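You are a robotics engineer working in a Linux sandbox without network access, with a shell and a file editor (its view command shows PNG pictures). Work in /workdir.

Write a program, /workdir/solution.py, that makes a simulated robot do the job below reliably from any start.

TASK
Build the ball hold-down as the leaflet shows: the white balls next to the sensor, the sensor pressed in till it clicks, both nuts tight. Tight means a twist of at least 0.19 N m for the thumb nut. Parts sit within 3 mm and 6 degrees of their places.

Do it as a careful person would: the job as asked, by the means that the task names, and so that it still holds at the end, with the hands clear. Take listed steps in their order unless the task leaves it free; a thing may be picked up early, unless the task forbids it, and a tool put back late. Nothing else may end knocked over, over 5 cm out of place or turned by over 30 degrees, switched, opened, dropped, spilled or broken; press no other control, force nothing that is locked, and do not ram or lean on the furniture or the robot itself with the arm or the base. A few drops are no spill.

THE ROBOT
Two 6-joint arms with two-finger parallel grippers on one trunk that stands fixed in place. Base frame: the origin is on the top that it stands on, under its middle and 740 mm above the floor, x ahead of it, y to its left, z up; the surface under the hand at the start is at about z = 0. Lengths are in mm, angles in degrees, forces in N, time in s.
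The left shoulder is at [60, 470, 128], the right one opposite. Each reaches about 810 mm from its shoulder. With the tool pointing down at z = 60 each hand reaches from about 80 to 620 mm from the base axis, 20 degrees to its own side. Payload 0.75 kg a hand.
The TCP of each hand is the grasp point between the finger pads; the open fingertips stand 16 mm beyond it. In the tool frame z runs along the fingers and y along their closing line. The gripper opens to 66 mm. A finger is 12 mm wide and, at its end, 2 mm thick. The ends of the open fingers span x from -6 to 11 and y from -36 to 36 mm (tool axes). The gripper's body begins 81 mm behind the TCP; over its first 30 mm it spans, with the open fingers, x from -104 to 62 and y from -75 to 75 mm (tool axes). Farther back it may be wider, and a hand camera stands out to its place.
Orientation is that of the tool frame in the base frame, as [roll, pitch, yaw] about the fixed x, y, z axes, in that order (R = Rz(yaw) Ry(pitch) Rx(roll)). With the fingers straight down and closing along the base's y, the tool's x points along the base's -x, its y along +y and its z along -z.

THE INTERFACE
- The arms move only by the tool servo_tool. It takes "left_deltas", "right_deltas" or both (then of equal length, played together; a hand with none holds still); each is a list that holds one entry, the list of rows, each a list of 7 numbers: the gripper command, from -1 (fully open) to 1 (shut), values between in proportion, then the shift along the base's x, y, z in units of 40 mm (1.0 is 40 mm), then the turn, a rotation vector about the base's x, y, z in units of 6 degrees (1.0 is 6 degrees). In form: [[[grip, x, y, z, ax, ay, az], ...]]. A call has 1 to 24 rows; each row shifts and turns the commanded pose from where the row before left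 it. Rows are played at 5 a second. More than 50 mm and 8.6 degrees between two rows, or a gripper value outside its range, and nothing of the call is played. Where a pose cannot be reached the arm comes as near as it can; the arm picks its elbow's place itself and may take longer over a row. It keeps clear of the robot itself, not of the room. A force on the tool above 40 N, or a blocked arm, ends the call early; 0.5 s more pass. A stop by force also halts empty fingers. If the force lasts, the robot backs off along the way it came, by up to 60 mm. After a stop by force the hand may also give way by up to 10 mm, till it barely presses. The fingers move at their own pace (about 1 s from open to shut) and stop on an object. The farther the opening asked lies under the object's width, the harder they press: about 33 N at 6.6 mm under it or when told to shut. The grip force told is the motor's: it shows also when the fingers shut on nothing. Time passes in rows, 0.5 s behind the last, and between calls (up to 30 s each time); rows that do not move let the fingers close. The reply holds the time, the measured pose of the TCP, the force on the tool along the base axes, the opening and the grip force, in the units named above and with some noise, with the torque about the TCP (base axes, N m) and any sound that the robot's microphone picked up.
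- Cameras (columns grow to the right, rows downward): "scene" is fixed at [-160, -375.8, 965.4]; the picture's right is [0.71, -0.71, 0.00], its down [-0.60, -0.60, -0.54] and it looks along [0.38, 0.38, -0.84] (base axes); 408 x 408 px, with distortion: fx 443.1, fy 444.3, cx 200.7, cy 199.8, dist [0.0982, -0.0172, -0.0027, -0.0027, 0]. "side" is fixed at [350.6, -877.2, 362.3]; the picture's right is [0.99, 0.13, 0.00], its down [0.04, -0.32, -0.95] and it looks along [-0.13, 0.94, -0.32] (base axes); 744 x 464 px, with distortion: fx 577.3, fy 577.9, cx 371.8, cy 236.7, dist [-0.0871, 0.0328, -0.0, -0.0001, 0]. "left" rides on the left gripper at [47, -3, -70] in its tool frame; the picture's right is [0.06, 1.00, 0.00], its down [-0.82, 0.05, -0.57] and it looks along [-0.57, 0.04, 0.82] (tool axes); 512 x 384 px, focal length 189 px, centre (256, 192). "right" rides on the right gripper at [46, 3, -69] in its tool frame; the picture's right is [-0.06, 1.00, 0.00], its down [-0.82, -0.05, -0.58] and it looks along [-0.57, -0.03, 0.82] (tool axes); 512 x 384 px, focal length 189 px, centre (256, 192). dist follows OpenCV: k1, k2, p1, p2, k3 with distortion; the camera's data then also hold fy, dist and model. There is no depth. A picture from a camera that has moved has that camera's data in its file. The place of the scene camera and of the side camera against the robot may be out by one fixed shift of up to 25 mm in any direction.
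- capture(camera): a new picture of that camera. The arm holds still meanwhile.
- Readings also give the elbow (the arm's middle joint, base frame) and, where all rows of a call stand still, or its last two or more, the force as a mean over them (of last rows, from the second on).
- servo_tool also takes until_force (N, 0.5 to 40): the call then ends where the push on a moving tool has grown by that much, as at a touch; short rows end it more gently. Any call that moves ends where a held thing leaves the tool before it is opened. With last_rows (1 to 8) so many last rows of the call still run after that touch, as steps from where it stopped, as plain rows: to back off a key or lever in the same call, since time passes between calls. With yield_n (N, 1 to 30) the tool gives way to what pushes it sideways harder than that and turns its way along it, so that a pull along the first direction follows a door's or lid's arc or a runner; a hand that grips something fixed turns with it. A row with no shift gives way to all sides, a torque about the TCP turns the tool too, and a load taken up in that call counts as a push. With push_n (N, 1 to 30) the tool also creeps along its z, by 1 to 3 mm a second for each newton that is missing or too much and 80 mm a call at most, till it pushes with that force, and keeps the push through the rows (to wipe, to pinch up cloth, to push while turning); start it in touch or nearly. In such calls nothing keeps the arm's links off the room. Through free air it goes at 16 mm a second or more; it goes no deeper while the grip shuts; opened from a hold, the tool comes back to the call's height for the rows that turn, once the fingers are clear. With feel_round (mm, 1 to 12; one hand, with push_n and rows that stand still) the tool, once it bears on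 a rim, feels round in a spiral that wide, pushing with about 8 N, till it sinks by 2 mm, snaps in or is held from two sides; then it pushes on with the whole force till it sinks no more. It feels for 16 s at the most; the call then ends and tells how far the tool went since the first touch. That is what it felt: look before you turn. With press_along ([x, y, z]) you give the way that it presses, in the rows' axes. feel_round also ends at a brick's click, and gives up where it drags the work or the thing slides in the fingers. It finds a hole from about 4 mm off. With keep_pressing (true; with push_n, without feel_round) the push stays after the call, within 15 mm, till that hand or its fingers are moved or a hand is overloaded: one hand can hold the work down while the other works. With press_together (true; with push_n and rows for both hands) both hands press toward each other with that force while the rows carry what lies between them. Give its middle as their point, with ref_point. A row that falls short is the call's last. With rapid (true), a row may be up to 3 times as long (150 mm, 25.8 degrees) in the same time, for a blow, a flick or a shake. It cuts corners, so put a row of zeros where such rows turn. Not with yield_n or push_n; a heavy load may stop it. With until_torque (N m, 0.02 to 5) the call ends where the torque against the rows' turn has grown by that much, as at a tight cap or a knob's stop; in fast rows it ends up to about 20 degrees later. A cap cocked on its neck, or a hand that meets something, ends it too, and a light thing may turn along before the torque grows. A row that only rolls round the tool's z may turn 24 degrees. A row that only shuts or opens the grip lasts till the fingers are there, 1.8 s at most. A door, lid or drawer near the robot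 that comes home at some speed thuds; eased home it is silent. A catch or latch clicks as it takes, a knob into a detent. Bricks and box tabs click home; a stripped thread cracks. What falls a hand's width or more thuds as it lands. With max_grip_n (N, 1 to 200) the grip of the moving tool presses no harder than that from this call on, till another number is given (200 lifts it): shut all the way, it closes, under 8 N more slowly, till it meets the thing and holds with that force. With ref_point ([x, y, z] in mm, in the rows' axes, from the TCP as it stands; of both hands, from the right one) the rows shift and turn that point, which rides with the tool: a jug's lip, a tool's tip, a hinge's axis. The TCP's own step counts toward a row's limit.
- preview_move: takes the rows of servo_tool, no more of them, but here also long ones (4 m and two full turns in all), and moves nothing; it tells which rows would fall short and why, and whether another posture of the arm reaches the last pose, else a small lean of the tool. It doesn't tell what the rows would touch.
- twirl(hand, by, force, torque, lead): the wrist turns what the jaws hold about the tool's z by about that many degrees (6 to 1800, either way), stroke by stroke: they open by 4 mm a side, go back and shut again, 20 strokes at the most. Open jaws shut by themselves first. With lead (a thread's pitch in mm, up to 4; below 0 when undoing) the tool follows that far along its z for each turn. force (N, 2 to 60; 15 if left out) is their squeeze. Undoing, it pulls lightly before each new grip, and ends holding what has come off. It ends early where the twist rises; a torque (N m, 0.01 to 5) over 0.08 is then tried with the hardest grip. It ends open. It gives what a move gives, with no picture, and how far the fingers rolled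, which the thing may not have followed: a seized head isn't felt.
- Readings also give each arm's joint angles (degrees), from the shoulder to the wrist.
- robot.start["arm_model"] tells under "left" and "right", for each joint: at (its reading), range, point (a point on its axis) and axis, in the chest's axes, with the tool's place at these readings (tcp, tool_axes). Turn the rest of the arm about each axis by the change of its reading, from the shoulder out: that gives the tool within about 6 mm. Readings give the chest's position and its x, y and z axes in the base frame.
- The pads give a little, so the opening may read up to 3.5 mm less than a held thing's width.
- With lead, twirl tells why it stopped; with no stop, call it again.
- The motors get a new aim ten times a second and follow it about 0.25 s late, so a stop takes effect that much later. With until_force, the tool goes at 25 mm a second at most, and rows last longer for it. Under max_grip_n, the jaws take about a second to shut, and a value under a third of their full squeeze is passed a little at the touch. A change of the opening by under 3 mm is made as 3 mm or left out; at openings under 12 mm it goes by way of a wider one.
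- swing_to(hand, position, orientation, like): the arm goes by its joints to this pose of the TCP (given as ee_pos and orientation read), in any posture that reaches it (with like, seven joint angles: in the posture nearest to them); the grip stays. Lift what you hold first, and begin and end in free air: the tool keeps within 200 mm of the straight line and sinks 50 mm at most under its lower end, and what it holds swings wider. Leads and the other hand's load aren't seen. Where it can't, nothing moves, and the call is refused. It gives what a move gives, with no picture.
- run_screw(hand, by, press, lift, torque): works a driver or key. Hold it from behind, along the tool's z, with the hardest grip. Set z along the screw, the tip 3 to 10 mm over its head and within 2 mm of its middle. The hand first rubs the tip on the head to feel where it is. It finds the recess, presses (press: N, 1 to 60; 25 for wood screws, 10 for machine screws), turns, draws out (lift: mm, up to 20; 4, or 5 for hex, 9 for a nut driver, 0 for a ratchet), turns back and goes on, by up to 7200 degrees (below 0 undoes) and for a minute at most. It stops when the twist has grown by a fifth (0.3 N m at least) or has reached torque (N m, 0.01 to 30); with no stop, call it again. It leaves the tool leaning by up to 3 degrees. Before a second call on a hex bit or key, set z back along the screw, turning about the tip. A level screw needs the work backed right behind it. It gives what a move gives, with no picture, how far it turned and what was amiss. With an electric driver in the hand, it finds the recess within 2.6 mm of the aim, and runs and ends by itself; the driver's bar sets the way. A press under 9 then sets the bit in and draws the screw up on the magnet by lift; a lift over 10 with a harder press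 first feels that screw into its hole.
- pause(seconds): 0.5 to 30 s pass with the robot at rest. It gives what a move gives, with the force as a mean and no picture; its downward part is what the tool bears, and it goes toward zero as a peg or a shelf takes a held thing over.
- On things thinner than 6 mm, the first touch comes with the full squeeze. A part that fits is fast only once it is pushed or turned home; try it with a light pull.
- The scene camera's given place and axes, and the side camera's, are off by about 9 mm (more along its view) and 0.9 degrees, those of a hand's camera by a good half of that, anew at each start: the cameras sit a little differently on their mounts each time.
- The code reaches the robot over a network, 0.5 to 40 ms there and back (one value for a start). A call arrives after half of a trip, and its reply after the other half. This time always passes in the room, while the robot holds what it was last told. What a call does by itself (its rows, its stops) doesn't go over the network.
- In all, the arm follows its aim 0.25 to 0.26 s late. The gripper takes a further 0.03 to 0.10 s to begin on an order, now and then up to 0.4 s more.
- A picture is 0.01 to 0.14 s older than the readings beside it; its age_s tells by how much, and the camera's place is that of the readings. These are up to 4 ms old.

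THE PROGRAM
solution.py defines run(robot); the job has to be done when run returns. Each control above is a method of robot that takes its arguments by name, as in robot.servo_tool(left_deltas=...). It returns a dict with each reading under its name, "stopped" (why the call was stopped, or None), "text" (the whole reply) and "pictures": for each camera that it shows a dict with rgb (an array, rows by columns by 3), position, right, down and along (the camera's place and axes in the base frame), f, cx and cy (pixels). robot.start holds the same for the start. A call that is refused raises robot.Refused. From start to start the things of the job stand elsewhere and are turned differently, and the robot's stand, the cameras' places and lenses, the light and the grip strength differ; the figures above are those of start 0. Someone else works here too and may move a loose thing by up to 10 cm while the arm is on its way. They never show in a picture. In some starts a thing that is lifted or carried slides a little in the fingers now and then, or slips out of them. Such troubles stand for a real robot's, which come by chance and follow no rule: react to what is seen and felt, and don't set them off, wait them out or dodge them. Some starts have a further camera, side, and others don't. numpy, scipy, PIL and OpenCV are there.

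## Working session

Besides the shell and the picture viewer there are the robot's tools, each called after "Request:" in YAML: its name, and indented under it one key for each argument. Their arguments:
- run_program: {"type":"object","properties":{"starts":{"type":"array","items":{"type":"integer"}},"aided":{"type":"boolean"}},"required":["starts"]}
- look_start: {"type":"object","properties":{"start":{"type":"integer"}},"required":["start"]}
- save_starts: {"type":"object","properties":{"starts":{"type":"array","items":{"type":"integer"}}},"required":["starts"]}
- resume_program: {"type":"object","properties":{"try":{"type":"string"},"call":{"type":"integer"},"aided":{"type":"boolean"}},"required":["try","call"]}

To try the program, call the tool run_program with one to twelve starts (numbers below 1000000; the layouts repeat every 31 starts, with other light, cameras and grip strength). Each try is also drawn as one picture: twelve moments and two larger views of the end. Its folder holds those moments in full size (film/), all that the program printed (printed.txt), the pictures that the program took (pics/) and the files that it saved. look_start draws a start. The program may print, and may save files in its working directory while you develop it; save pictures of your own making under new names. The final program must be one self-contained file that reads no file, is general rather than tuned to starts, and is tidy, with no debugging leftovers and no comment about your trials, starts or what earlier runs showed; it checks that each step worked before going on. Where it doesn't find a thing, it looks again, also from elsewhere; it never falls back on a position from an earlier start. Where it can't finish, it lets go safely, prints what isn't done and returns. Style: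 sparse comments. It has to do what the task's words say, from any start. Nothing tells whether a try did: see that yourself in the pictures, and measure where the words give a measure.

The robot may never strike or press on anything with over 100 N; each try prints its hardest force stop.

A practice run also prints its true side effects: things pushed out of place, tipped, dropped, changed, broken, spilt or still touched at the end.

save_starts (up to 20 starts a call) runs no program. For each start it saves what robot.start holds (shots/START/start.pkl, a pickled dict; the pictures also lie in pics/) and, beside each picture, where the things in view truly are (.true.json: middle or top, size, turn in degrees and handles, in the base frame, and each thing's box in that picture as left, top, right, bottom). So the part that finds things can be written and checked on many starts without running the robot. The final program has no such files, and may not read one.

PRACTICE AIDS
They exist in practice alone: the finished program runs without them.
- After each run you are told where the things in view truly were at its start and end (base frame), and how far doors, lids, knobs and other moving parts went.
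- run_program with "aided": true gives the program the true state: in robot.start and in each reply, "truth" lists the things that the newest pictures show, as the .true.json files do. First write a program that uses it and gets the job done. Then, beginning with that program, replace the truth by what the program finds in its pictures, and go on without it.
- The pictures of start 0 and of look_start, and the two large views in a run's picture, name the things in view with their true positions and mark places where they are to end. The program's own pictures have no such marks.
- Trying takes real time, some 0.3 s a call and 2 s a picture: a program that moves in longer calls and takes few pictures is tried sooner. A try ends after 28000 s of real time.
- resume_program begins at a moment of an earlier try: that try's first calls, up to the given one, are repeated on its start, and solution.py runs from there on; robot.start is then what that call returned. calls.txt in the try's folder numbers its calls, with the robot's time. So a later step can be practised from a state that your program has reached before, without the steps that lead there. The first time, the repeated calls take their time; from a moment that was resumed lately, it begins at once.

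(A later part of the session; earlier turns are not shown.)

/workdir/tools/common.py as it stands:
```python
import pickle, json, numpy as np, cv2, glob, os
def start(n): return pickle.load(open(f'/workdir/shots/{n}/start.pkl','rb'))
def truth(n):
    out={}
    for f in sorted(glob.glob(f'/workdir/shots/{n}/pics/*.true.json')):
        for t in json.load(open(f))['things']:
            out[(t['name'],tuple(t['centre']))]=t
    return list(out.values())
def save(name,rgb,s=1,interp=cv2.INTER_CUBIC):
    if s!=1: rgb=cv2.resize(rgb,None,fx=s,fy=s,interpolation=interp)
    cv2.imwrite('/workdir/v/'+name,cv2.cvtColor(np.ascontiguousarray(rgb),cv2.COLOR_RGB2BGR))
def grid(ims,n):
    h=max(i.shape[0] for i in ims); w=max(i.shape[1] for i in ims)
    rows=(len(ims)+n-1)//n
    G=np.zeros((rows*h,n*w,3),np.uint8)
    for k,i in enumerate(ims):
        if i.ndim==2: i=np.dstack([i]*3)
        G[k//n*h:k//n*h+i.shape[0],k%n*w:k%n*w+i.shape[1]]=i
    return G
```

```bash
cd /workdir; cat src/m5_setup.py src/m6_handle.py
```

```text
# ---------------------------------------------------------------- getting to know the place

SEARCH_SPOTS = lattice([80, 240, 400, 560], np.linspace(-475, 475, 6), [0])


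class Bench:
    """The two arms and what they have seen."""

    def __init__(self, robot):
        self.arms = [Arm(robot, "left"), Arm(robot, "right")]
        self.room = Room()
        self.busy = None

    def home(self, arm):
        p = np.array([270., 450 * arm.side, 260.])
        return arm.ik(p, attitude(-arm.side * np.pi / 2))

    def travel(self, arm, goal, load=None):
        if self.busy not in (None, arm):
            self.travel(self.busy, self.home(self.busy))
        self.busy = arm
        cloud = gripper_cloud(arm.opening)
        cloud = cloud if load is None else np.vstack([cloud, load])
        for _ in range(3):
            if arm.follow(arm.paced(self.room.route(arm, goal, cloud))):
                return
            if load is not None:
                break
        raise Trouble("the %s arm was stopped on its way" % arm.name)

    def lift(self, arm, height):
        p, R = arm.pose()
        for share in (1., .6, .3):
            if arm.allowed(arm.ik(p + share * height * UP, R)):
                return arm.line(p + share * height * UP, R)

    def look_from(self, arm, q):
        self.travel(arm, q)
        return arm.capture()

    def survey(self, arm, x):
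        views = []
        for y in (450, 310, 170, 40):
            q = arm.ik(np.array([x, y * arm.side, 260.]), attitude(-arm.side * np.pi / 2))
            if arm.allowed(q):
                views.append(self.look_from(arm, q))
        return views

    def viewpoints(self, arm, target, distances):
        """Joint angles with which the hand's camera has the target in plain view."""
        yaw, tilt, side, distance = lattice(np.arange(-90, 91, 30), [-15, 5, 25], [-18, 0, 18], distances).T
        R = attitude(arm.bearing(target) + yaw * DEG, tilt * DEG, side * DEG)
        offset = arm.mount[0] + distance[:, None] * [-.12, 0, 1]
        q = arm.ik(target - np.einsum("nij,nj->ni", R, offset), R)
        q = q[arm.allowed(q)]
        return q[self.room.clearance(arm, q, gripper_cloud(OPEN)) > 45] if len(q) else q

    def varied_views(self, arm, target, count):
        q, chosen = self.viewpoints(arm, target, [200, 290]), []
        while len(chosen) < min(count, len(q)):
            spread = norm((q[:, None] - np.array(chosen or [q.mean(0)])) * [1, 2, 1.5, 1.5, 1.5, .6])
            chosen.append(q[spread.min(1).argmax()])
        return [self.look_from(arm, q) for q in sorted(chosen, key=lambda q: q[5] * arm.side)]

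    def overlook(self, target, distance, roll=0.):
        """A picture of the target from as straight above as may be; failing that, from where the hand is."""
        choices = []
        for arm in self.arms:
            for q in self.viewpoints(arm, target, [distance]):
                tilt = np.arccos(-arm.fk(q)[1][2, 2])
                choices.append((tilt + .15 * abs(q[5] - roll) + .25 * (arm is not self.busy), arm, q))
        if not choices:
            return self.busy.capture()
        _, arm, q = min(choices, key=lambda choice: choice[0])
        arm.opening = OPEN
        return self.look_from(arm, q)

    def find_carrier_again(self):
        """Gives a picture of the carrier from above."""
        for distance, roll in ((200., 0.), (280., 1.), (280., -1.)):
            view = self.overlook(self.room.carrier.origin, distance, roll)
            if self.room.follow_carrier(view, reach=160.):
                return view
        raise Trouble("the carrier is not in sight")

    def get_bearings(self, x):
        """Looks over the table and calibrates both arms on the carrier. Gives the pictures, if they agree."""
        left, right = self.arms
        self.travel(left, self.home(left))
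        views = self.survey(right, x) + self.survey(left, x)
        score, carrier = max(map(spot_plate, views), key=lambda found: found[0])
        if score < .1:
            return None
        self.room.carrier = carrier
        foot = max(self.room.leaflet.origin[0], carrier.world(rectangle(106, 53))[:, 0].max() + 20)
        self.room.leaflet = Frame(np.array([foot, 0., 0.]))
        for arm in self.arms:
            views += self.varied_views(arm, carrier.origin, 7)
        frames = [spot_plate(view)[1] for view in views]
        sightings = [frame and plate_sighting(view, frame.facing(carrier.yaw)) for view, frame in zip(views, frames)]
        sightings = [sighting for sighting in sightings if sighting]
        if min(sum(sighting[0].arm is arm for sighting in sightings) for arm in self.arms) < 3:
            return None
        corrections, self.room.carrier, misfit = calibrate(self.arms, sightings, carrier)
        log("cal", len(misfit), np.percentile(misfit, [50, 85, 100]))  #dev
        if np.percentile(misfit, 85) > 3:
            return None
        for arm, correction in zip(self.arms, corrections):
            arm.recalibrate(correction)
        return views

    def set_up(self):
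        views = self.get_bearings(270.) or self.get_bearings(230.) or self.get_bearings(290.)
        if not views:
            raise Trouble("the carrier is not seen well enough")
        for view in views:
            view.place()
        self.room.carrier = toward_bracket(self.room.carrier, views)
        self.room.leaflet = spot_leaflet(views, self.room.carrier) or self.room.leaflet
        for view in views:
            self.room.follow_tray(view)
        for view in views:
            self.room.update(view)

# ---------------------------------------------------------------- picking up and putting down

YAWS = np.arange(-180, 180, 10) * DEG
BOTH_WAYS = np.array([0, np.pi])
SIDES = np.array([0, -10, 10, -20, 20]) * DEG
HOVER = 50.
TIPS_BELOW = {"cup": 5.5, "steel": 6., "white": 6., "nut": 3., "sensor": 5., "cover": 8.}


@dataclass
class Goal:
    """Where a part's origin is to go, and the yaws that it may have there."""
    p: np.ndarray
    ignore: tuple
    yaws: np.ndarray = None
    tilts: tuple = (0, 10, 20, 30, -12, -22, -32)
    lying: bool = False
    place: np.ndarray = None
    hover: float = HOVER


@dataclass
class Plan:
    cost: float
    arm: Arm = None
    thing: Thing = None
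    goal: Goal = None
    seat: np.ndarray = None
    pick: np.ndarray = None
    places: np.ndarray = None


def seat_for(kind, tilt):
    """Where in the tool's frame a part's origin is gripped."""
    lean = np.sin(tilt)
    x = 0. if kind == "nut" and not tilt else 3 + 4 * lean
    return np.array([x, 0, FINGERTIP - (TIPS_BELOW[kind] - (5.5 - 4 * abs(lean)) * abs(lean)) / np.cos(tilt)])


def fan(yaws, tilts, sides=0.):
    return attitude(*lattice(*map(np.atleast_1d, (yaws, tilts, sides))).T)


def styles(thing, goal):
    """Ways to carry a part to a goal: its seat in the hand, the attitudes for picking, those for placing."""
    kind = thing.kind
    if kind in BALLS:
        tilts = np.array([0, 15, 30, 42, -15]) * DEG
        yield seat_for(kind, 0.), fan(YAWS[::2], tilts), fan(YAWS[::2], tilts)
    elif thing.upright:
        for tilt in np.array(goal.tilts) * DEG:
            picks = thing.yaw + BOTH_WAYS if kind == "cover" else YAWS
            yield seat_for(kind, tilt), fan(picks, tilt), fan(YAWS if goal.yaws is None else goal.yaws, tilt)
    elif goal.lying:
        for way, tilt in lattice(BOTH_WAYS, np.array([0, 20, -20]) * DEG):
            yield seat_for(kind, tilt), fan(thing.yaw + way, tilt, SIDES), fan(goal.yaws + way, tilt)
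    else:
        for way, tilt in [(0, t * DEG) for t in (40, 45, 50, 55)] + [(np.pi, -t * DEG) for t in (45, 40, 35)]:
            yield seat_for(kind, 0.), fan(thing.yaw + way, tilt, SIDES), fan(YAWS, tilt - np.sign(tilt) * np.pi / 2)


class Hands(Bench):
    """Carries parts about. held is the part in the busy arm's hand, with its pose in the tool's frame."""
    held = plan = None

    def stance(self, arm, p, attitudes, seat, opening, ignore, hover=HOVER):
        """The cost and the attitude of the best way to have the seat at p."""
        heights = np.array([0, 12, hover])[:, None, None] * UP
        q = arm.ik(p - attitudes @ seat + heights, np.broadcast_to(attitudes, (3,) + attitudes.shape))
        possible = arm.allowed(q).all(0)
        if not possible.any():
            return np.inf, None
        q, attitudes = q[:, possible], attitudes[possible]
        clear = self.room.clearance(arm, q, gripper_cloud(opening), ignore).min(0)
        tilt = np.arccos(np.clip(-attitudes[:, 2, 2], -1, 1)) / DEG
        stretch = np.maximum(25 - (q[-1, :, 2] - arm.crank) / DEG, 0)
        cost = .15 * tilt + 30 / np.maximum(clear, .1) + .25 * stretch + 2 * abs(q[0, :, 3]) + .6 * abs(q[0, :, 5]) ** 2
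        cost[clear < 1] = np.inf
        return cost.min(), attitudes[cost.argmin()]

    def pick_stance(self, arm, thing, attitudes, seat):
        ignore = (thing, "table", "tray") if thing.kind in BALLS and thing.p[2] > 18 else (thing, "table")
        return self.stance(arm, thing.p, attitudes, seat, WIDTH[thing.kind] + 13, ignore)

    def place_stance(self, arm, kind, goal, attitudes, seat):
        return self.stance(arm, goal.p, attitudes, seat, WIDTH[kind] + 7, goal.ignore, goal.hover)

    def best_plan(self, things, goals, arms=None):
        best, known = Plan(np.inf), {}
        for arm, thing in product(arms or self.arms, things):
            for i, goal in enumerate(goals):
                for j, (seat, picks, places) in enumerate(styles(thing, goal)):
                    key = arm, i, j, thing.upright, thing.kind == "cover" and thing
                    if key not in known:
                        known[key] = self.place_stance(arm, thing.kind, goal, places, seat)[0]
                    cost = known[key] + 2 * (arm is not self.busy) + 3 * (thing.trust < 2)
                    if cost < best.cost:
                        key = arm, thing, j
                        if key not in known:
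                            known[key] = self.pick_stance(arm, thing, picks, seat)
                        if cost + known[key][0] < best.cost:
                            best = Plan(cost + known[key][0], arm, thing, goal, seat, known[key][1], places)
        return best

    def check_hold(self):
        if not self.busy.holds(self.held.kind):
            raise Trouble("the %s is not in the hand" % NAMES[self.held.kind])

    def inspect_hold(self, view):
        """Measures how the part sits between the fingers."""
        p, R = view.tool
        held = Thing(self.held.kind, p + R @ self.held.p, R @ self.held.R)
        thing, fit = fit_thing(view, held, lambda x: (held.p + R @ x[:3], exp_rot(R @ x[3:]) @ held.R),
                               [2.5, 1, 1.5, .004, .08, .01], (10, 6, 3, 2, 1.5))
        mark("hand", x=fit.x, support=fit.support, held=vars(self.held))  #dev
        if fit.support > .5:
            self.held = Thing(held.kind, (thing.p - p) @ R, R.T @ thing.R)
        if held.kind not in BALLS and thing.R[2, 2] < np.cos(18 * DEG):
            raise Trouble("the %s has turned between the fingers" % NAMES[held.kind])
        if held.kind == "nut" and self.held.p[2] > FINGERTIP + 1:
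            raise Trouble("the nut hangs by its edge")

    def righted(self, R):
        """The attitude near R in which the held part stands straight."""
        return exp_rot(R[:, 1] * (np.cross((R @ self.held.R)[:, 2], UP) @ R[:, 1])) @ R

    def sight(self, arm, q, thing):
        """A close picture of a loose part, and the part as that shows it."""
        expected = thing.p
        view = self.look_from(arm, q)
        self.room.update(view)
        close, fit = fit_standing(view, thing, (8, 5, 3, 2, 1.5), 4.)
        mark("close", kind=thing.kind, upright=thing.upright, p=close.p, was=thing.p, support=fit.support)  #dev
        if fit.support > .5 and looks_like(view, close) and norm((close.p - expected)[:2]) < 20:
            return view, close
        if norm(thing.p - expected) < 5:
            self.room.forget(thing)
        raise Trouble("the %s is not where it was seen" % NAMES[thing.kind])

    def pinpoint(self, arm, q, thing):
        """Measures a part from q. A ball, on the table or the tray, takes two pictures to tell which."""
        rolled = [q + np.eye(6)[5] * angle for angle in (-1.1, 1.1) if thing.kind in BALLS]
        rolled = [r for r in rolled if arm.allowed(r) and self.room.clearance(arm, r, gripper_cloud(OPEN)) > 12]
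        sights = [self.sight(arm, pose, thing) for pose in sorted(rolled, key=lambda r: abs(r[5] - arm.q[5]))[:1] + [q]]

        def doubt(z):
            spots = [view.ground(view.project(close.p), z) for view, close in sights]
            return norm(spots[0] - spots[-1]) + .2 * abs(z - sights[-1][1].p[2])

        low = HEIGHT[thing.kind] if thing.upright else LYING_HEIGHT
        view, close = sights[-1]
        mark("level", kind=thing.kind, doubts=[doubt(low), doubt(ON_TRAY)], count=len(sights))  #dev
        level = min(low, ON_TRAY if thing.kind in BALLS else low + TRAY_TOP, key=doubt)
        thing.p, thing.R = view.ground(view.project(close.p), level), close.R

    def pick(self, plan):
        """Looks at the part from above, then takes it."""
        arm, thing, R, name = plan.arm, plan.thing, plan.pick, NAMES[plan.thing.kind]
        arm.opening, yaw = OPEN, thing.yaw
        self.pinpoint(arm, arm.ik(thing.p - R @ plan.seat + HOVER * UP, R), thing)
        if thing.kind == "cover":
            R = turn(2, wrap(2 * (thing.yaw - yaw)) / 2) @ R
        elif not thing.upright:
            R = turn(2, thing.yaw - yaw) @ R
        if not np.isfinite(self.pick_stance(arm, thing, R[None], plan.seat)[0]):
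            raise Trouble("there is no room to grip the %s" % name)
        p = thing.p - R @ plan.seat
        arm.opening = WIDTH[thing.kind] + 13
        arm.reach(p + (thing.posts()[0][2] - thing.p[2] + 12) * UP, R, 3.)
        if not arm.reach(p, R, 1.8):
            raise Trouble("the fingers did not get down to the %s" % name)
        there, axes = arm.pose()
        arm.grip(0.)
        if not arm.holds(thing.kind):
            arm.grip(WIDTH[thing.kind] + 13)
            raise Trouble("the fingers missed the %s" % name)
        self.room.forget(thing)
        self.held, self.plan = Thing(thing.kind, (thing.p - there) @ axes * [1, 0, 1], axes.T @ thing.R), plan
        arm.line(p + HOVER * UP, R)
        self.check_hold()

    def carry(self, plan):
        """Brings the held part over its goal, and gives the tool's attitude for it."""
        arm, held = plan.arm, self.held
        cost, R = self.place_stance(arm, held.kind, plan.goal, plan.places, held.p)
        if not np.isfinite(cost):
            raise Trouble("there is no room to put the %s down" % NAMES[held.kind])
        self.travel(arm, arm.ik(plan.goal.p - R @ held.p + plan.goal.hover * UP, R), held.world(BULK[held.kind]))
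        self.check_hold()
        return R

    def let_go(self, spare=7., lift=HOVER):
        self.busy.grip(max(self.busy.width, WIDTH[self.held.kind]) + spare)
        self.held = None
        self.lift(self.busy, lift)

    def set_down(self, plan):
        arm, R = plan.arm, self.carry(plan)
        if not plan.goal.lying and self.held.kind not in BALLS:
            R = self.righted(R)
        p = plan.goal.p - R @ self.held.p
        arm.reach(p + 9 * UP, R, 3.)
        arm.line(p - 4 * UP, R, 5., touching=True)
        thing = Thing(self.held.kind, plan.goal.p, R @ self.held.R, trust=2)
        thing.R = turn(2, thing.yaw) @ (LYING if plan.goal.lying else np.eye(3))
        self.let_go(14.)
        self.room.things.append(thing)

    def empty_hand(self):
        """Raises the busy hand, and stands what it still holds on a free spot of the table."""
        arm, plan = self.busy, self.plan
        self.lift(arm, max(0., 100 - arm.pose()[0][2]))
        if self.held:
            arm.grip(0.)
        if self.held and arm.holds(self.held.kind):
            kind = self.held.kind
            for spot in self.free_spots(kind, arm.pose()[0]):
                goal = Goal(at(spot, LYING_HEIGHT) if plan.goal.lying else spot, ("table",), lying=plan.goal.lying)
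                if np.isfinite(self.place_stance(arm, kind, goal, plan.places, self.held.p)[0]):
                    return self.set_down(replace(plan, goal=goal))
            raise Trouble("there is no free spot for the %s" % NAMES[kind])
        self.held = None
        arm.grip(OPEN)

    def free_spots(self, kind, near, ignore=None):
        """Places with room for a part, the roomiest and nearest first."""
        X = lattice(np.arange(110, 471, 30), np.arange(-420, 421, 30), [HEIGHT[kind]])
        room = self.room.distance(X[:, None] * [1, 1, 0] + 8 * UP, (ignore, "table"))
        wanted = 120 if kind == "cover" else 42
        cost = norm(X - near) / 60 + 300 / np.maximum(room - wanted + 12, 1)
        return X[room > wanted][np.argsort(cost[room > wanted])]

    def staging(self, thing, goals):
        """A plan that puts a part down where, or turned so that, it can be taken to one of the goals."""
        best = Plan(np.inf)
        spots = self.free_spots(thing.kind, (thing.p + 2 * goals[0].p) / 3 if thing.upright else thing.p, thing)
        for count, spot in enumerate(spots[:60]):
            for yaw in YAWS[18::3] if thing.kind == "cover" else [0.]:
                first = self.best_plan([thing], [Goal(spot, ("table",), yaw + BOTH_WAYS if thing.kind == "cover" else None)])
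                if first.cost < best.cost:
                    first.cost += self.best_plan([Thing(thing.kind, spot, turn(2, yaw), trust=2)], goals).cost
                    best = min(best, first, key=lambda plan: plan.cost)
            if best.arm and count >= 5:
                break
        if not best.arm and not thing.upright:
            for spot in spots[:8]:
                yaws = self.arms[int(spot[1] < 0)].bearing(spot) + np.array([-115, 115]) * DEG
                plan = self.best_plan([thing], [Goal(at(spot, LYING_HEIGHT), ("table",), yaws, lying=True)])
                best = min(best, plan, key=lambda plan: plan.cost)
        return best

    def fetch(self, kind, goals):
        """Ends with a part of this kind in a hand that can take it to one of the goals. Gives that plan."""
        for _ in range(4):
            things = [thing for thing in self.room.things if thing.kind == kind]
            if not things:
                raise DeadEnd("no %s is in sight" % NAMES[kind])
            plan = self.best_plan([thing for thing in things if thing.upright], goals)
            if plan.arm:
                self.pick(plan)
                return plan
            plan = min((self.staging(thing, goals) for thing in things), key=lambda plan: plan.cost)
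            if not plan.arm:
                for thing in things:
                    self.room.update(self.overlook(thing.p, 180.))
                break
            log("relay", kind, plan.arm.name, plan.thing.p, plan.goal.p, plan.goal.lying)  #dev
            self.pick(plan)
            self.set_down(plan)
        raise DeadEnd("the %s cannot be brought to its place" % NAMES[kind])
```

```bash
cd /workdir; cat src/m7_job.py src/dev.py; cat tools/load.py
```

```text
# ---------------------------------------------------------------- building the parts in

PLACES = {"cup": HOLES + 5 * UP, "steel": HOLES[:4] - 3 * UP, "white": HOLES[4:] - 3 * UP,
          "sensor": [SOCKET + 10 * UP], "cover": [29 * UP], "nut": STUDS + 32 * UP}
BALL_DROP = 22.
STUD_MOUTH = 36.5


class Fitter(Hands):
    """Takes the held part from above its place into it."""
    sensor_clicked = False

    def take_aim(self, plan, R, height):
        """Looks at the carrier and the held part from just above the goal. Gives the carrier as seen."""
        for lift in (height, height + 45):
            plan.arm.reach(self.room.carrier.world(plan.goal.place) - R @ self.held.p + lift * UP, R, 4.)
            view = plan.arm.capture()
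            self.check_hold()
            carrier = self.room.follow_carrier(view, self.held)
            if carrier:
                self.inspect_hold(view)
                return carrier
        raise Trouble("the carrier is not where it was")

    def tip_in(self, arm, R, foot, mouth, depth):
        """Tips the held part so that one edge of its foot dips into a hole, slides it to the wall and rights it."""
        high = np.cross(R[:, 1], UP)
        high *= np.sign(high @ (mouth - arm.shoulder))
        tipped = exp_rot(np.cross(high, UP) * 8 * DEG) @ R
        start = mouth + 2.5 * high
        arm.reach(start + 6 * UP - tipped @ foot, tipped, 2.5)
        arm.aim(foot, start, 1.)
        path = [arm.meant]
        for p, axes, pace in ((start - 3 * UP, tipped, 3.), (mouth - 2.5 * high - 6 * UP, tipped, 3.),
                              (mouth - 9 * UP, R, 4.), (mouth - (depth + 2) * UP, R, 4.)):
            path += list(arm.paced(arm.straight(path[-1], p - axes @ foot, axes), pace))
        arm.follow(path[1:], touching=True)
        log("in", arm.point(foot) - mouth)  #dev
        return (mouth - arm.point(foot))[2] > .5 * depth

    def work_down(self, arm, R, foot, mouth, depth, circles=0):
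        """Lowers the held part from the mouth by about depth. Where it is held up, it circles under a light push."""
        arm.reach(mouth + 3.5 * UP - R @ foot, R, 1.5)
        arm.aim(foot, mouth, .6)
        sunk, stalls = (mouth - arm.point(foot))[2], 0
        p, R = arm.fk(arm.meant)
        mouth_meant = p + R @ foot + sunk * UP
        trail = [arm.point(foot) - mouth]  #dev
        while sunk < depth - 2.5 and stalls < circles + 2:
            level = mouth_meant - min(max(sunk, -1) + (7 if stalls == 1 else 5), depth + 4) * UP
            path = list(arm.paced(arm.straight(arm.meant, level - R @ foot, R), 3.))
            for a in np.arange(1, 17) * np.pi / 8 if stalls > 1 else []:
                radius = 1.6 * stalls * min(1, a, 6.4 - a)
                turned = turn(2, .4 * DEG * radius * np.sin(2 * a)) @ R
                path.append(arm.ik(level + radius * turn(2, a)[:, 0] - turned @ foot, turned))
            arm.follow(path, touching=True)
            self.check_hold()
            before, sunk = max(sunk, -1), (mouth - arm.point(foot))[2]
            stalls = stalls + 1 if sunk < before + 1.5 else 0
            trail.append(arm.point(foot) - mouth)  #dev
        log("down", self.held.kind, *np.array(trail) @ R * [1, 1, -1])  #dev
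        return sunk >= depth - 4.5

    def fit_cup(self, plan, R):
        for _ in range(4):
            mouth = self.take_aim(plan, R, 26.).world(at(plan.goal.place, 0))
            if self.tip_in(plan.arm, self.righted(R), self.held.world([0, 0, -17]), mouth, 12.):
                return self.let_go()
        raise Trouble("the cup does not go in")

    def fit_ball(self, plan, R):
        over = self.take_aim(plan, R, BALL_DROP + 16).world(plan.goal.place + BALL_DROP * UP)
        plan.arm.reach(at(over - R @ self.held.p, (over - R @ plan.seat)[2]), R, 2.)
        plan.arm.aim(self.held.p, over, 1.5)
        self.check_hold()
        self.let_go()

    def fit_sensor(self, plan, R):
        arm = plan.arm
        arm.clicked = False
        for _ in range(5):
            mouth = self.take_aim(plan, R, 28.).world(SOCKET)
            if self.work_down(arm, self.righted(R), self.held.world([0, 0, -28]), mouth, 14., 2):
                for push in (15, 22):
                    if not arm.clicked:
                        arm.press(push)
                        log("pressed", push, arm.point(self.held.world([0, 0, -28])) - mouth, arm.clicked)  #dev
                self.sensor_clicked = arm.clicked
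                return self.let_go(7., plan.goal.hover)
        raise Trouble("the sensor does not go in")

    def click_sensor_home(self):
        """Presses on the sensor's top with shut fingers, unless it has clicked already."""
        tips = seat_for("sensor", 0.) + TIPS_BELOW["sensor"] * UP
        for push in (20, 26, 30):
            if self.sensor_clicked:
                return
            top = self.room.carrier.world(SOCKET + 20 * UP)
            stances = {arm: self.stance(arm, top + 4 * UP, fan(YAWS, 0.), tips, 0., ("fitted",), 30.) for arm in self.arms}
            arm = min(self.arms, key=lambda arm: stances[arm][0])
            cost, R = stances[arm]
            if not np.isfinite(cost):
                break
            arm.opening, arm.clicked = OPEN, False
            carrier = self.room.follow_carrier(self.look_from(arm, arm.ik(top + 30 * UP - R @ tips, R)))
            top = carrier.world(SOCKET + 20 * UP) if carrier else top
            arm.grip(4.)
            arm.reach(top + 8 * UP - R @ tips, R)
            arm.aim(tips, top)
            arm.line(top - R @ tips, R, 4., touching=True)
            arm.press(push)
            log("pushed", push, arm.point(tips) - top, arm.clicked)  #dev
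            self.sensor_clicked = arm.clicked
            self.lift(arm, HOVER)
        if not self.sensor_clicked:
            print("not done: the sensor was not heard to click")

    def fit_cover(self, plan, R):
        for _ in range(5):
            carrier = self.take_aim(plan, R, 32.)
            yaw = Frame(carrier.p, carrier.yaw).facing(Thing("cover", None, R @ self.held.R).yaw).yaw
            R = turn(2, yaw) @ self.held.R.T
            if self.work_down(plan.arm, R, self.held.world([0, 0, -15]), carrier.world(STUD_MOUTH * UP), 20.5, 2):
                return self.let_go(12., plan.goal.hover)
        raise Trouble("the cover does not go onto the studs")

    def fit_nut(self, plan, R):
        for probe in ((0, 0), (0, 0), (1.3, 0), (-1.3, 0), (0, 1.3), (0, -1.3)):
            mouth = self.take_aim(plan, R, 18.).world(at(plan.goal.place, STUD_MOUTH)) + R @ at(probe, 0)
            if self.work_down(plan.arm, self.righted(R), self.held.world([0, 0, -7]), mouth, 10.5):
                return self.let_go(12., plan.goal.hover)
        raise Trouble("the nut does not go onto the stud")


# ---------------------------------------------------------------- the nuts

NUT_SEAT = np.array([0., 0., 13.])
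NUT_OPENING = 36.
SEATED_NUT = 26.
ROLL_FRICTION = .03
TIGHT, TWIST_AIMED_AT = .215, .26


class Screwer(Fitter):
    """Turns a nut down stroke by stroke with the wrist. Twists are in N m."""

    def sweep(self, arm, p):
        """The first and the last roll of the longest stroke that this arm has room for round a nut at p."""
        rolls = np.arange(-150, 151, 10) * DEG
        q = arm.ik(p + NUT_SEAT + np.array([[0.], [24.]]) * UP, np.array([attitude(0.)] * 2))
        poses = np.c_[np.tile(q[0, :5], (len(rolls), 1)), rolls]
        clear = self.room.clearance(arm, poses, gripper_cloud(NUT_OPENING), ("plate", "studs", "fitted")) > 5
        clear &= arm.allowed(poses) & arm.allowed(np.r_[q[1, :5], 0])
        runs = [run for run in np.split(rolls, np.flatnonzero(np.diff(clear)) + 1) if clear[rolls == run[0]]]
        run = max(runs, key=len, default=[0.])
        return run[0], run[-1]

    def above(self, arm, p, roll):
        return np.r_[arm.ik(p + NUT_SEAT, attitude(0.))[:5], roll]

    def grasp_nut(self, arm, nut):
        """Centres the open fingers on a nut on its stud and shuts them. Gives the nut as seen."""
        for _ in range(3):
            view = arm.capture()
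            self.room.follow_carrier(view)
            nut, fit = fit_standing(view, nut, (12, 8, 5, 3, 2, 1.5), 2.5)
            if fit.support < .45:
                raise Trouble("the nut is not seen on its stud")
            p, R = arm.fk(self.above(arm, nut.p, arm.meant[5]))
            error = arm.pose()[0] - p
            if norm(error[:2]) > 3 or abs(error[2]) > 1.7 or arm.pose()[1][2, 2] > -np.cos(1.6 * DEG):
                arm.reach(p, R, 1.7, 12.)
            if norm(error) < 8:
                break
        arm.aim(NUT_SEAT, nut.p)
        arm.grip(0.)
        if not arm.holds("nut"):
            raise Trouble("the fingers miss the nut")
        return nut

    def run_down(self, arm, last):
        """Turns the nut until the stroke ends. Tells whether it met resistance before that."""
        while arm.meant[5] < last - DEG:
            free = arm.roll(min(last, arm.meant[5] + 152 * DEG), 8., holding=True, until_torque=.13)
            if not free or arm.twist > .13:
                return True
        return False

    def draw_up(self, arm, last):
        """Turns the nut on in small steps, until it is tight or the fingers slip. Gives the twist that it took."""
        twists, best = [0.], 0.
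        while arm.meant[5] < last + 6 * DEG and len(twists) < 14 and best < TWIST_AIMED_AT:
            arm.roll(arm.meant[5] + 4 * DEG, holding=True)
            twists.append(arm.twist - ROLL_FRICTION)
            best = max(best, np.mean(twists[-2:]))
            if len(twists) > 3 and np.mean(twists[-2:]) < max(.07, best - .07):
                break
        log("twists", *("%.2f" % t for t in twists[1:]), truths("carrier"))  #dev
        return best

    def screw_down(self, place):
        nut = Thing("nut", self.room.carrier.world(place), np.eye(3))
        sweeps = {arm: self.sweep(arm, at(nut.p, PLATE_TOP + SEATED_NUT)) for arm in self.arms}
        arm = max(self.arms, key=lambda arm: np.ptp(sweeps[arm]) - norm(nut.p - arm.shoulder) / 300)
        first, last = sweeps[arm]
        if last - first < 50 * DEG:
            raise Trouble("there is no room to turn the nut")
        arm.opening = NUT_OPENING
        self.travel(arm, self.above(arm, nut.p + 24 * UP, first))
        carrier = self.room.follow_carrier(arm.capture())
        nut.p = carrier.world(place) if carrier else nut.p
        turned, tries = 0., 0
        while turned < 20 * np.pi and tries < 5:
            nut = self.grasp_nut(arm, nut)
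            place[2] = nut.p[2] - PLATE_TOP
            twist = 0.
            while twist < .1 and self.run_down(arm, last):
                twist = self.draw_up(arm, last)
            log("stroke", arm.name, "%.0f..%.0f z %.1f" % (first / DEG, arm.q[5] / DEG, nut.p[2]), arm.point(NUT_SEAT) - nut.p, truths("carrier"))  #dev
            turned, tries = turned + arm.q[5] - first, tries + (twist >= .1)
            arm.grip(NUT_OPENING)
            if twist >= TIGHT and place[2] < SEATED_NUT + 3:
                return self.lift(arm, HOVER)
            arm.roll(first)
        raise Trouble("the nut does not get tight")


# ---------------------------------------------------------------- the job

class Job(Screwer):
    def vacant(self, kind):
        taken = [thing.p for thing in self.room.fitted if thing.kind == kind]
        return [place for place in PLACES[kind] if all(norm((p - place)[:2]) > 1 for p in taken)]

    def lacking(self, kind):
        return sum(thing.kind == kind for thing in self.room.things) < len(self.vacant(kind))

    def confirm(self, view, kind, place):
        """Counts a part as built in if the picture shows it in its place."""
        part = Thing(kind, np.array(place), np.eye(3))
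        self.room.fitted.append(part)
        carrier = self.room.follow_carrier(view)
        if not (carrier and sits_there(view, Thing(kind, carrier.world(place), carrier.R))):
            self.room.fitted.remove(part)
        return part in self.room.fitted

    def take_stock(self, kind, near, roll):
        """Finds the carrier and the parts of this kind again, beginning near a point."""
        self.room.update(self.overlook(at(near, 0), 240., roll))
        view = self.find_carrier_again()
        for place in self.vacant(kind):
            self.confirm(view, kind, place)
        self.room.update(view)
        for spot in sorted(SEARCH_SPOTS, key=lambda spot: norm(spot - near)):
            if self.lacking(kind):
                self.room.update(self.overlook(spot, 240., roll))

    def goals(self, kind):
        wishes = {"cup": dict(ignore=("plate",)),
                  "sensor": dict(ignore=("plate",), hover=33., tilts=(0, 10, 20, -12)),
                  "cover": dict(ignore=("plate", "fitted"), hover=35., yaws=self.room.carrier.yaw + BOTH_WAYS),
                  "nut": dict(ignore=("plate", "studs"), hover=24., tilts=(0,))}.get(kind, dict(ignore=("plate", "fitted")))
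        rise = BALL_DROP * UP * (kind in BALLS)
        return [Goal(self.room.carrier.world(place + rise), place=place, **wishes) for place in self.vacant(kind)]

    def fill(self, kind):
        """Builds in all parts of a kind."""
        install = {"cup": self.fit_cup, "sensor": self.fit_sensor, "cover": self.fit_cover,
                   "nut": self.fit_nut}.get(kind, self.fit_ball)
        upset, rolls = self.lacking(kind), [0., 1.3, -1.3]
        for _ in range(len(PLACES[kind]) + 10):
            try:
                if upset:
                    near = self.busy.pose()[0]
                    self.empty_hand()
                    self.take_stock(kind, near, rolls[0])
                if self.vacant(kind):
                    plan = self.fetch(kind, self.goals(kind))
                    mark("fetched", kind=kind, arm=plan.arm.name, place=plan.goal.place, state=dump_state(self))  #dev
                    install(plan, self.carry(plan))
                    if not self.confirm(plan.arm.capture(), kind, plan.goal.place):
                        raise Trouble("the %s is not seen in its place" % NAMES[kind])
                if not self.vacant(kind):
                    return
                upset = False
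            except Trouble as trouble:
                print(trouble)
                log("TROUBLE", trouble, self.busy.name, self.busy.pose()[0], self.busy.width, self.busy.reply["stopped"])  #dev
                mark("trouble", text=str(trouble), state=dump_state(self))  #dev
                upset, rolls = True, rolls[isinstance(trouble, DeadEnd):]
                if not rolls:
                    break
        raise Trouble("gave up on the %s" % NAMES[kind])

    def tighten(self, nut):
        for _ in range(4):
            try:
                return self.screw_down(nut.p)
            except Trouble as trouble:
                print(trouble)
                log("TROUBLE", trouble, self.busy.name, self.busy.pose()[0], self.busy.width, self.busy.reply["stopped"])  #dev
                self.busy.grip(NUT_OPENING)
                self.lift(self.busy, HOVER)
                self.find_carrier_again()
        raise Trouble("gave up on tightening a nut")

    def tighten_nuts(self):
        for nut in [thing for thing in self.room.fitted if thing.kind == "nut"][::-1]:
            self.tighten(nut)

    def steps(self):
        return [("finding the carrier", self.set_up),
                ("the cups", partial(self.fill, "cup")),
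                ("the steel balls", partial(self.fill, "steel")),
                ("the white balls", partial(self.fill, "white")),
                ("the sensor", partial(self.fill, "sensor")),
                ("pressing the sensor home", self.click_sensor_home),
                ("the cover", partial(self.fill, "cover")),
                ("the nuts", partial(self.fill, "nut")),
                ("tightening the nuts", self.tighten_nuts)]

    def stand_clear(self):
        self.empty_hand()
        for arm in sorted(self.arms, key=lambda arm: arm is not self.busy):
            self.travel(arm, self.home(arm))


def run(robot):
    job = Job(robot)
    steps = job.steps()
    try:
        while steps:
            steps[0][1]()
            mark("state", kind=steps[0][0], state=dump_state(job))  #dev
            log(steps[0][0], truths("carrier"))  #dev
            steps.pop(0)
    except (Trouble, robot.Refused) as trouble:
        print(trouble)
    try:
        job.stand_clear()
    except (Trouble, robot.Refused) as trouble:
        print("not done: standing clear,", trouble)
    print("not done: " + ", ".join(name for name, _ in steps) if steps else "all steps gone through")

# ================================================================ dev harness
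import pickle as _pk, time as _time, traceback as _tb
np.set_printoptions(suppress=True, linewidth=200, precision=1)
def _pack(r):
    r = dict(r); r.pop('text', None) if len(r.get('text', '')) < 0 else None
    r['pictures'] = {k: {**p, 'rgb': cv2.imencode('.png', p['rgb'])[1]} for k, p in (r.get('pictures') or {}).items()}
    return r
class Proxy:
    def __init__(s, robot):
        global mark; mark = s.mark
        s._r = robot; s.start = robot.start; s.Refused = robot.Refused; s.log = [('start', {}, _pack(robot.start))]; s.n = globals().get("CALL0", 0); s.truth = robot.start.get('truth')
    def __getattr__(s, name):
        if name.startswith('_'): raise AttributeError(name)
        def call(**k):
            r = getattr(s._r, name)(**k); s.n += 1; s.log.append((name, k, _pack(r)))
            if r.get('truth'): s.truth = r['truth']
            return r
        return call
    def mark(s, tag, **k): s.log.append(('mark', dict(tag=tag, n=s.n, **k), {}))
    def save(s): _pk.dump(s.log, open('log.pkl', 'wb'))
def dump_state(b):
    th = lambda t: dict(vars(t)); fr = lambda f: (f.origin, f.yaw)
    return _pk.loads(_pk.dumps(dict(arms=[{k: v for k, v in vars(a).items() if k not in ('robot', 'reply')} for a in b.arms], busy=b.busy and b.busy.name, held=b.held and th(b.held),
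        leaflet=fr(b.room.leaflet), carrier=fr(b.room.carrier), tray=b.room.tray and fr(b.room.tray), brown=b.room.brown, things=[th(t) for t in b.room.things], fitted=[th(t) for t in b.room.fitted])))
def load_state(robot, s):
    b = Job.__new__(Job); b.arms = []; b.room = Room()
    for d in s['arms']:
        a = Arm.__new__(Arm); vars(a).update(d); a.robot = robot; b.arms.append(a)
    b.busy = {a.name: a for a in b.arms}.get(s['busy']); b.held = s['held'] and Thing(**s['held'])
    b.room.leaflet = Frame(*s['leaflet']); b.room.carrier = Frame(*s['carrier']); b.room.tray = Frame(*s['tray']) if 'brown' in s and s['tray'] else None; b.room.brown = s.get('brown', b.room.brown)
    b.room.things = [Thing(**t) for t in s['things']]; b.room.fitted = [Thing(**t) for t in s['fitted']]
    return b
def short(r): return {k: (np.round(v, 2).tolist() if not isinstance(v, (str, type(None))) else v) for k, v in r.items() if k not in ('pictures', 'truth', 'text') and not any(w in k for w in ('joint', 'elbow', 'chest', 'ee_pos', 'orient'))}
def said(r): return ' | '.join(l for l in r['text'].split('\n') if not l.startswith(('left_', 'right_', 'chest', 'clock')))[:400]
def tr(robot, *names): print('  truth', [(t['name'], t['centre'], t['yaw'], t['tilt']) for t in robot.truth or [] if any(n in t['name'] for n in names)])
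def log(*a): print(' ', ROBOT.n, *a, file=open('log.txt', 'a'))
def truths(name): return ' '.join('[%d %d %d y%d t%d]' % (*t['centre'], t['yaw'], t['tilt']) for t in ROBOT.truth or [] if name in t['name'])
_run = run
def run(robot):
    global ROBOT, Job
    ROBOT = Proxy(robot)
    if 'STATE' in globals():
        job = load_state(ROBOT, STATE); job.sensor_clicked = True; rest = job.steps()[FIRST_STEP:]; job.steps = lambda: rest; Job = lambda robot: job
    try: _run(ROBOT)
    except Exception: _tb.print_exc()
    finally: ROBOT.save()
from common import *
tile=grid
import time
exec(''.join(open(f).read() for f in sorted(glob.glob('/workdir/src/m[0-9]_*.py'))))
mark=lambda *a,**k:None
dump_state=lambda b:None
np.set_printoptions(suppress=True,linewidth=220,precision=2)
def unpack(r):
    r=dict(r); r['pictures']={k:{**p,'rgb':cv2.imdecode(p['rgb'],1)} for k,p in r.get('pictures',{}).items()}; return r
class R_: pass
def load(d):
    L=pickle.load(open(f'/workdir/runs/{d}/log.pkl','rb')); r=R_(); r.start=unpack(L[0][2]); r.log=L
    r.arms={h:Arm(r,h) for h in('left','right')}; r.views=[a.view_of(r.start['pictures'][h]) for h,a in r.arms.items()]; r.truth={}; n=0
    for v in r.views: v.moved=np.zeros(6); v.age=0; v.n=0
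    for name,k,rep in L:
        if name not in('start','mark'): n+=1
        for t in rep.get('truth') or []: r.truth[(t['name'],tuple(t['centre']))]=t
        if name=='capture':
            if k['camera'] in r.arms:
                a=r.arms[k['camera']]; p=unpack(rep)['pictures'][a.name]; v=a.view_of(p); v.moved=v.reading-(a.q-a.offset); v.age=p['age_s']; v.n=n; v.truth=rep.get('truth'); r.views.append(v)
        elif 'clock' in rep:
            for a in r.arms.values(): a.note(rep)
    r.truth=list(r.truth.values())
    c=[t for t in r.truth if t['name']=='ball carrier']
    if c: c=c[0]; yaw=c['yaw']*DEG; r.carrier=Frame(at(np.array(c['centre'])-19.5*turn(2,yaw)[:,0],26),yaw)
    return r
def runs(p): return sorted((os.path.basename(d) for d in glob.glob(f'/workdir/runs/{p}*')),key=lambda d:(d[:3],int(d.split('start')[1].split('_')[0])))
def calibrated(d):
    f=f'/workdir/v/cal_{d}.pkl'
    if os.path.exists(f): x,fr=pickle.load(open(f,'rb')); r=load(d); [a.recalibrate(y) for a,y in zip(r.arms.values(),x)]; r.found=Frame(*fr)
    else:
        r=load(d); S=[]
        for v in r.views[:24]:
            sc,fr=spot_plate(v); si=fr and plate_sighting(v,fr.facing(r.carrier.yaw))
            if si: S.append(si)
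        r.found,mis=calibrate(list(r.arms.values()),S,r.carrier); print(d,mis.round(1),r.found.origin-r.carrier.origin)
        pickle.dump(([np.r_[a.offset,a.mount[0]-a.drawn_mount[0],log_rot(a.drawn_mount[1].T@a.mount[1])] for a in r.arms.values()],(r.found.origin,r.found.yaw)),open(f,'wb'))
    for v in r.views: v.place()
    return r
def old005():
    L=pickle.load(open('/workdir/runs/005_start0/log.pkl','rb')); r=R_(); r.start=start(0); r.arms={h:Arm(r,h) for h in('left','right')}; V={}; S=[]
    r.carrier=Frame(np.array([332,59.5,26.]),-90*DEG)
    for e in L:
        if e['kind']=='cap' and e['h'] in r.arms:
            a=r.arms[e['h']]; a.note(e['r']); v=V[e['n']]=a.view_of(e['pictures'][e['h']]); sc,fr=spot_plate(v); si=fr and plate_sighting(v,fr.facing(r.carrier.yaw))
            if si: S.append(si)
    r.found,mis=calibrate(list(r.arms.values()),S,r.carrier)
    for v in V.values(): v.place()
    r.V=V; return r
def overlay(v,outl,c,half=45,s=4,img=None):
    u=v.project(c); x0,y0=int(u[0])-half,int(u[1])-half
    im=v.rgb if img is None else np.dstack([np.clip(img,0,255).astype(np.uint8)]*3)
    im=cv2.warpAffine(im,np.array([[s,0,-x0*s],[0,s,-y0*s]],float),(2*half*s,2*half*s),flags=cv2.INTER_CUBIC); im=np.clip(im*1.25,0,255).astype(np.uint8)
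    for o in outl:
        a,b,t,n=hull_walk(o)
        for p in ((o[a]*(1-t)+o[b]*t)-[x0,y0])*s: cv2.circle(im,(int(round(p[0])),int(round(p[1]))),1,(255,0,0),-1)
    return im
def loaded(d):
    """a run with its calibration as the program had it"""
    r=load(d); s=[k['state'] for n,k,_ in r.log if n=='mark' and k['tag']=='state'][0]
    for a,x in zip(r.arms.values(),s['arms']): a.q=a.q-a.offset+x['offset']; a.offset=x['offset']; a.mount=x['mount']
    for v in r.views: v.place()
    r.state=s; r.found=Frame(*s['carrier']); r.V={v.n:v for v in r.views}; return r
def label(im,t): im=np.ascontiguousarray(im).copy(); cv2.putText(im,str(t),(3,14),0,.5,(255,255,0)); return im
def pics(d,crop=None,s=1,gain=1.3,last=None,cols=4,name='a.png'):
    L=pickle.load(open(f'/workdir/runs/{d}/log.pkl','rb')); n=0; ims=[]
    for nm,k,rep in L:
        if nm not in('start','mark'): n+=1
        if nm=='capture':
            im=list(unpack(rep)['pictures'].values())[0]['rgb']
            if crop: im=im[crop[1]:crop[3],crop[0]:crop[2]]
            ims.append((n,cv2.resize(np.clip(im*gain,0,255).astype(np.uint8),None,fx=s,fy=s,interpolation=cv2.INTER_CUBIC)))
    if last is not None: ims=[x for x in ims if x[0] in last] if isinstance(last,(list,tuple,range)) else ims[-last:]
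    save(name,tile([label(i,n) for n,i in ims],cols))
exec(open('/workdir/src/dev.py').read()); log=lambda *a:None; np.set_printoptions(suppress=True,linewidth=220,precision=2)
def state_of(d,i=-1): return [k['state'] for n,k,_ in pickle.load(open(f'/workdir/runs/{d}/log.pkl','rb')) if n=='mark' and 'state' in k][i]
def resumed(d,s=None,n0=None):
    """bench in state s (default: the first in the run); views of the run by call number; marks"""
    L=pickle.load(open(f'/workdir/runs/{d}/log.pkl','rb')); b=load_state(None,s or state_of(d,0)); b.V={}; b.marks=[]; b.replies={}; n=n0 or 0
    for nm,k,rep in L:
        if nm=='mark': b.marks.append(k); continue
        if nm=='start': continue
        n+=1; b.replies[n]=(nm,k,rep)
        if nm=='capture':
            for a in b.arms:
                if a.name==k['camera']: b.V[n]=a.view_of(unpack(rep)['pictures'][a.name]); b.V[n].truth=rep.get('truth')
        elif 'clock' in rep:
            for a in b.arms: a.note(rep)
    return b
def calls(d,lo,hi,b=None,names=()):
    b=b or resumed(d); ms={}
    for m in b.marks: ms.setdefault(m['n'],[]).append(m)
    for n in range(lo,hi+1):
        if n not in b.replies: break
        nm,k,rep=b.replies[n]
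        if nm=='servo_tool':
            h='left' if 'left_deltas' in k else 'right'; a=b.arms[h=='right']; a.note(rep); p,R=a.pose()
            print(n,h[0],len(k[h+'_deltas'][0]),*[f'{x}={y}' for x,y in k.items() if 'deltas' not in x and 'along' not in x],'tips',np.round(p+R@[3,0,16],1),'tilt %.0f'%(np.arccos(-R[2,2])/DEG),'F',rep[h+'_wrist_force'],'w',rep[h+'_gripper_width'],rep.get('heard') or '',rep['stopped'] or '',*[(t['centre'],t['tilt']) for t in rep.get('truth') or [] if any(x in t['name'] for x in names)])
        else: print(n,nm,*k.values())
        for m in ms.get(n,[]): print('     ',*[f'{x}={np.round(y,2) if not isinstance(y,(str,dict,bool,np.bool_)) and y is not None else y}' for x,y in m.items() if x not in('state','held','n')])
def show(b,ns,crop=None,s=1,cols=3,gain=1.3):
    ims=[]
    for n in ns:
        if n in b.V:
            im=b.V[n].rgb
            if crop: im=im[crop[1]:crop[3],crop[0]:crop[2]]
            ims.append(label(cv2.resize(np.clip(im*gain,0,255).astype(np.uint8),None,fx=s,fy=s,interpolation=cv2.INTER_CUBIC),n))
    save('a.png',tile(ims,min(cols,len(ims))))
def state_at(d,n): return [k['state'] for nm,k,_ in pickle.load(open(f'/workdir/runs/{d}/log.pkl','rb')) if nm=='mark' and 'state' in k and k['n']<=n][-1]
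```

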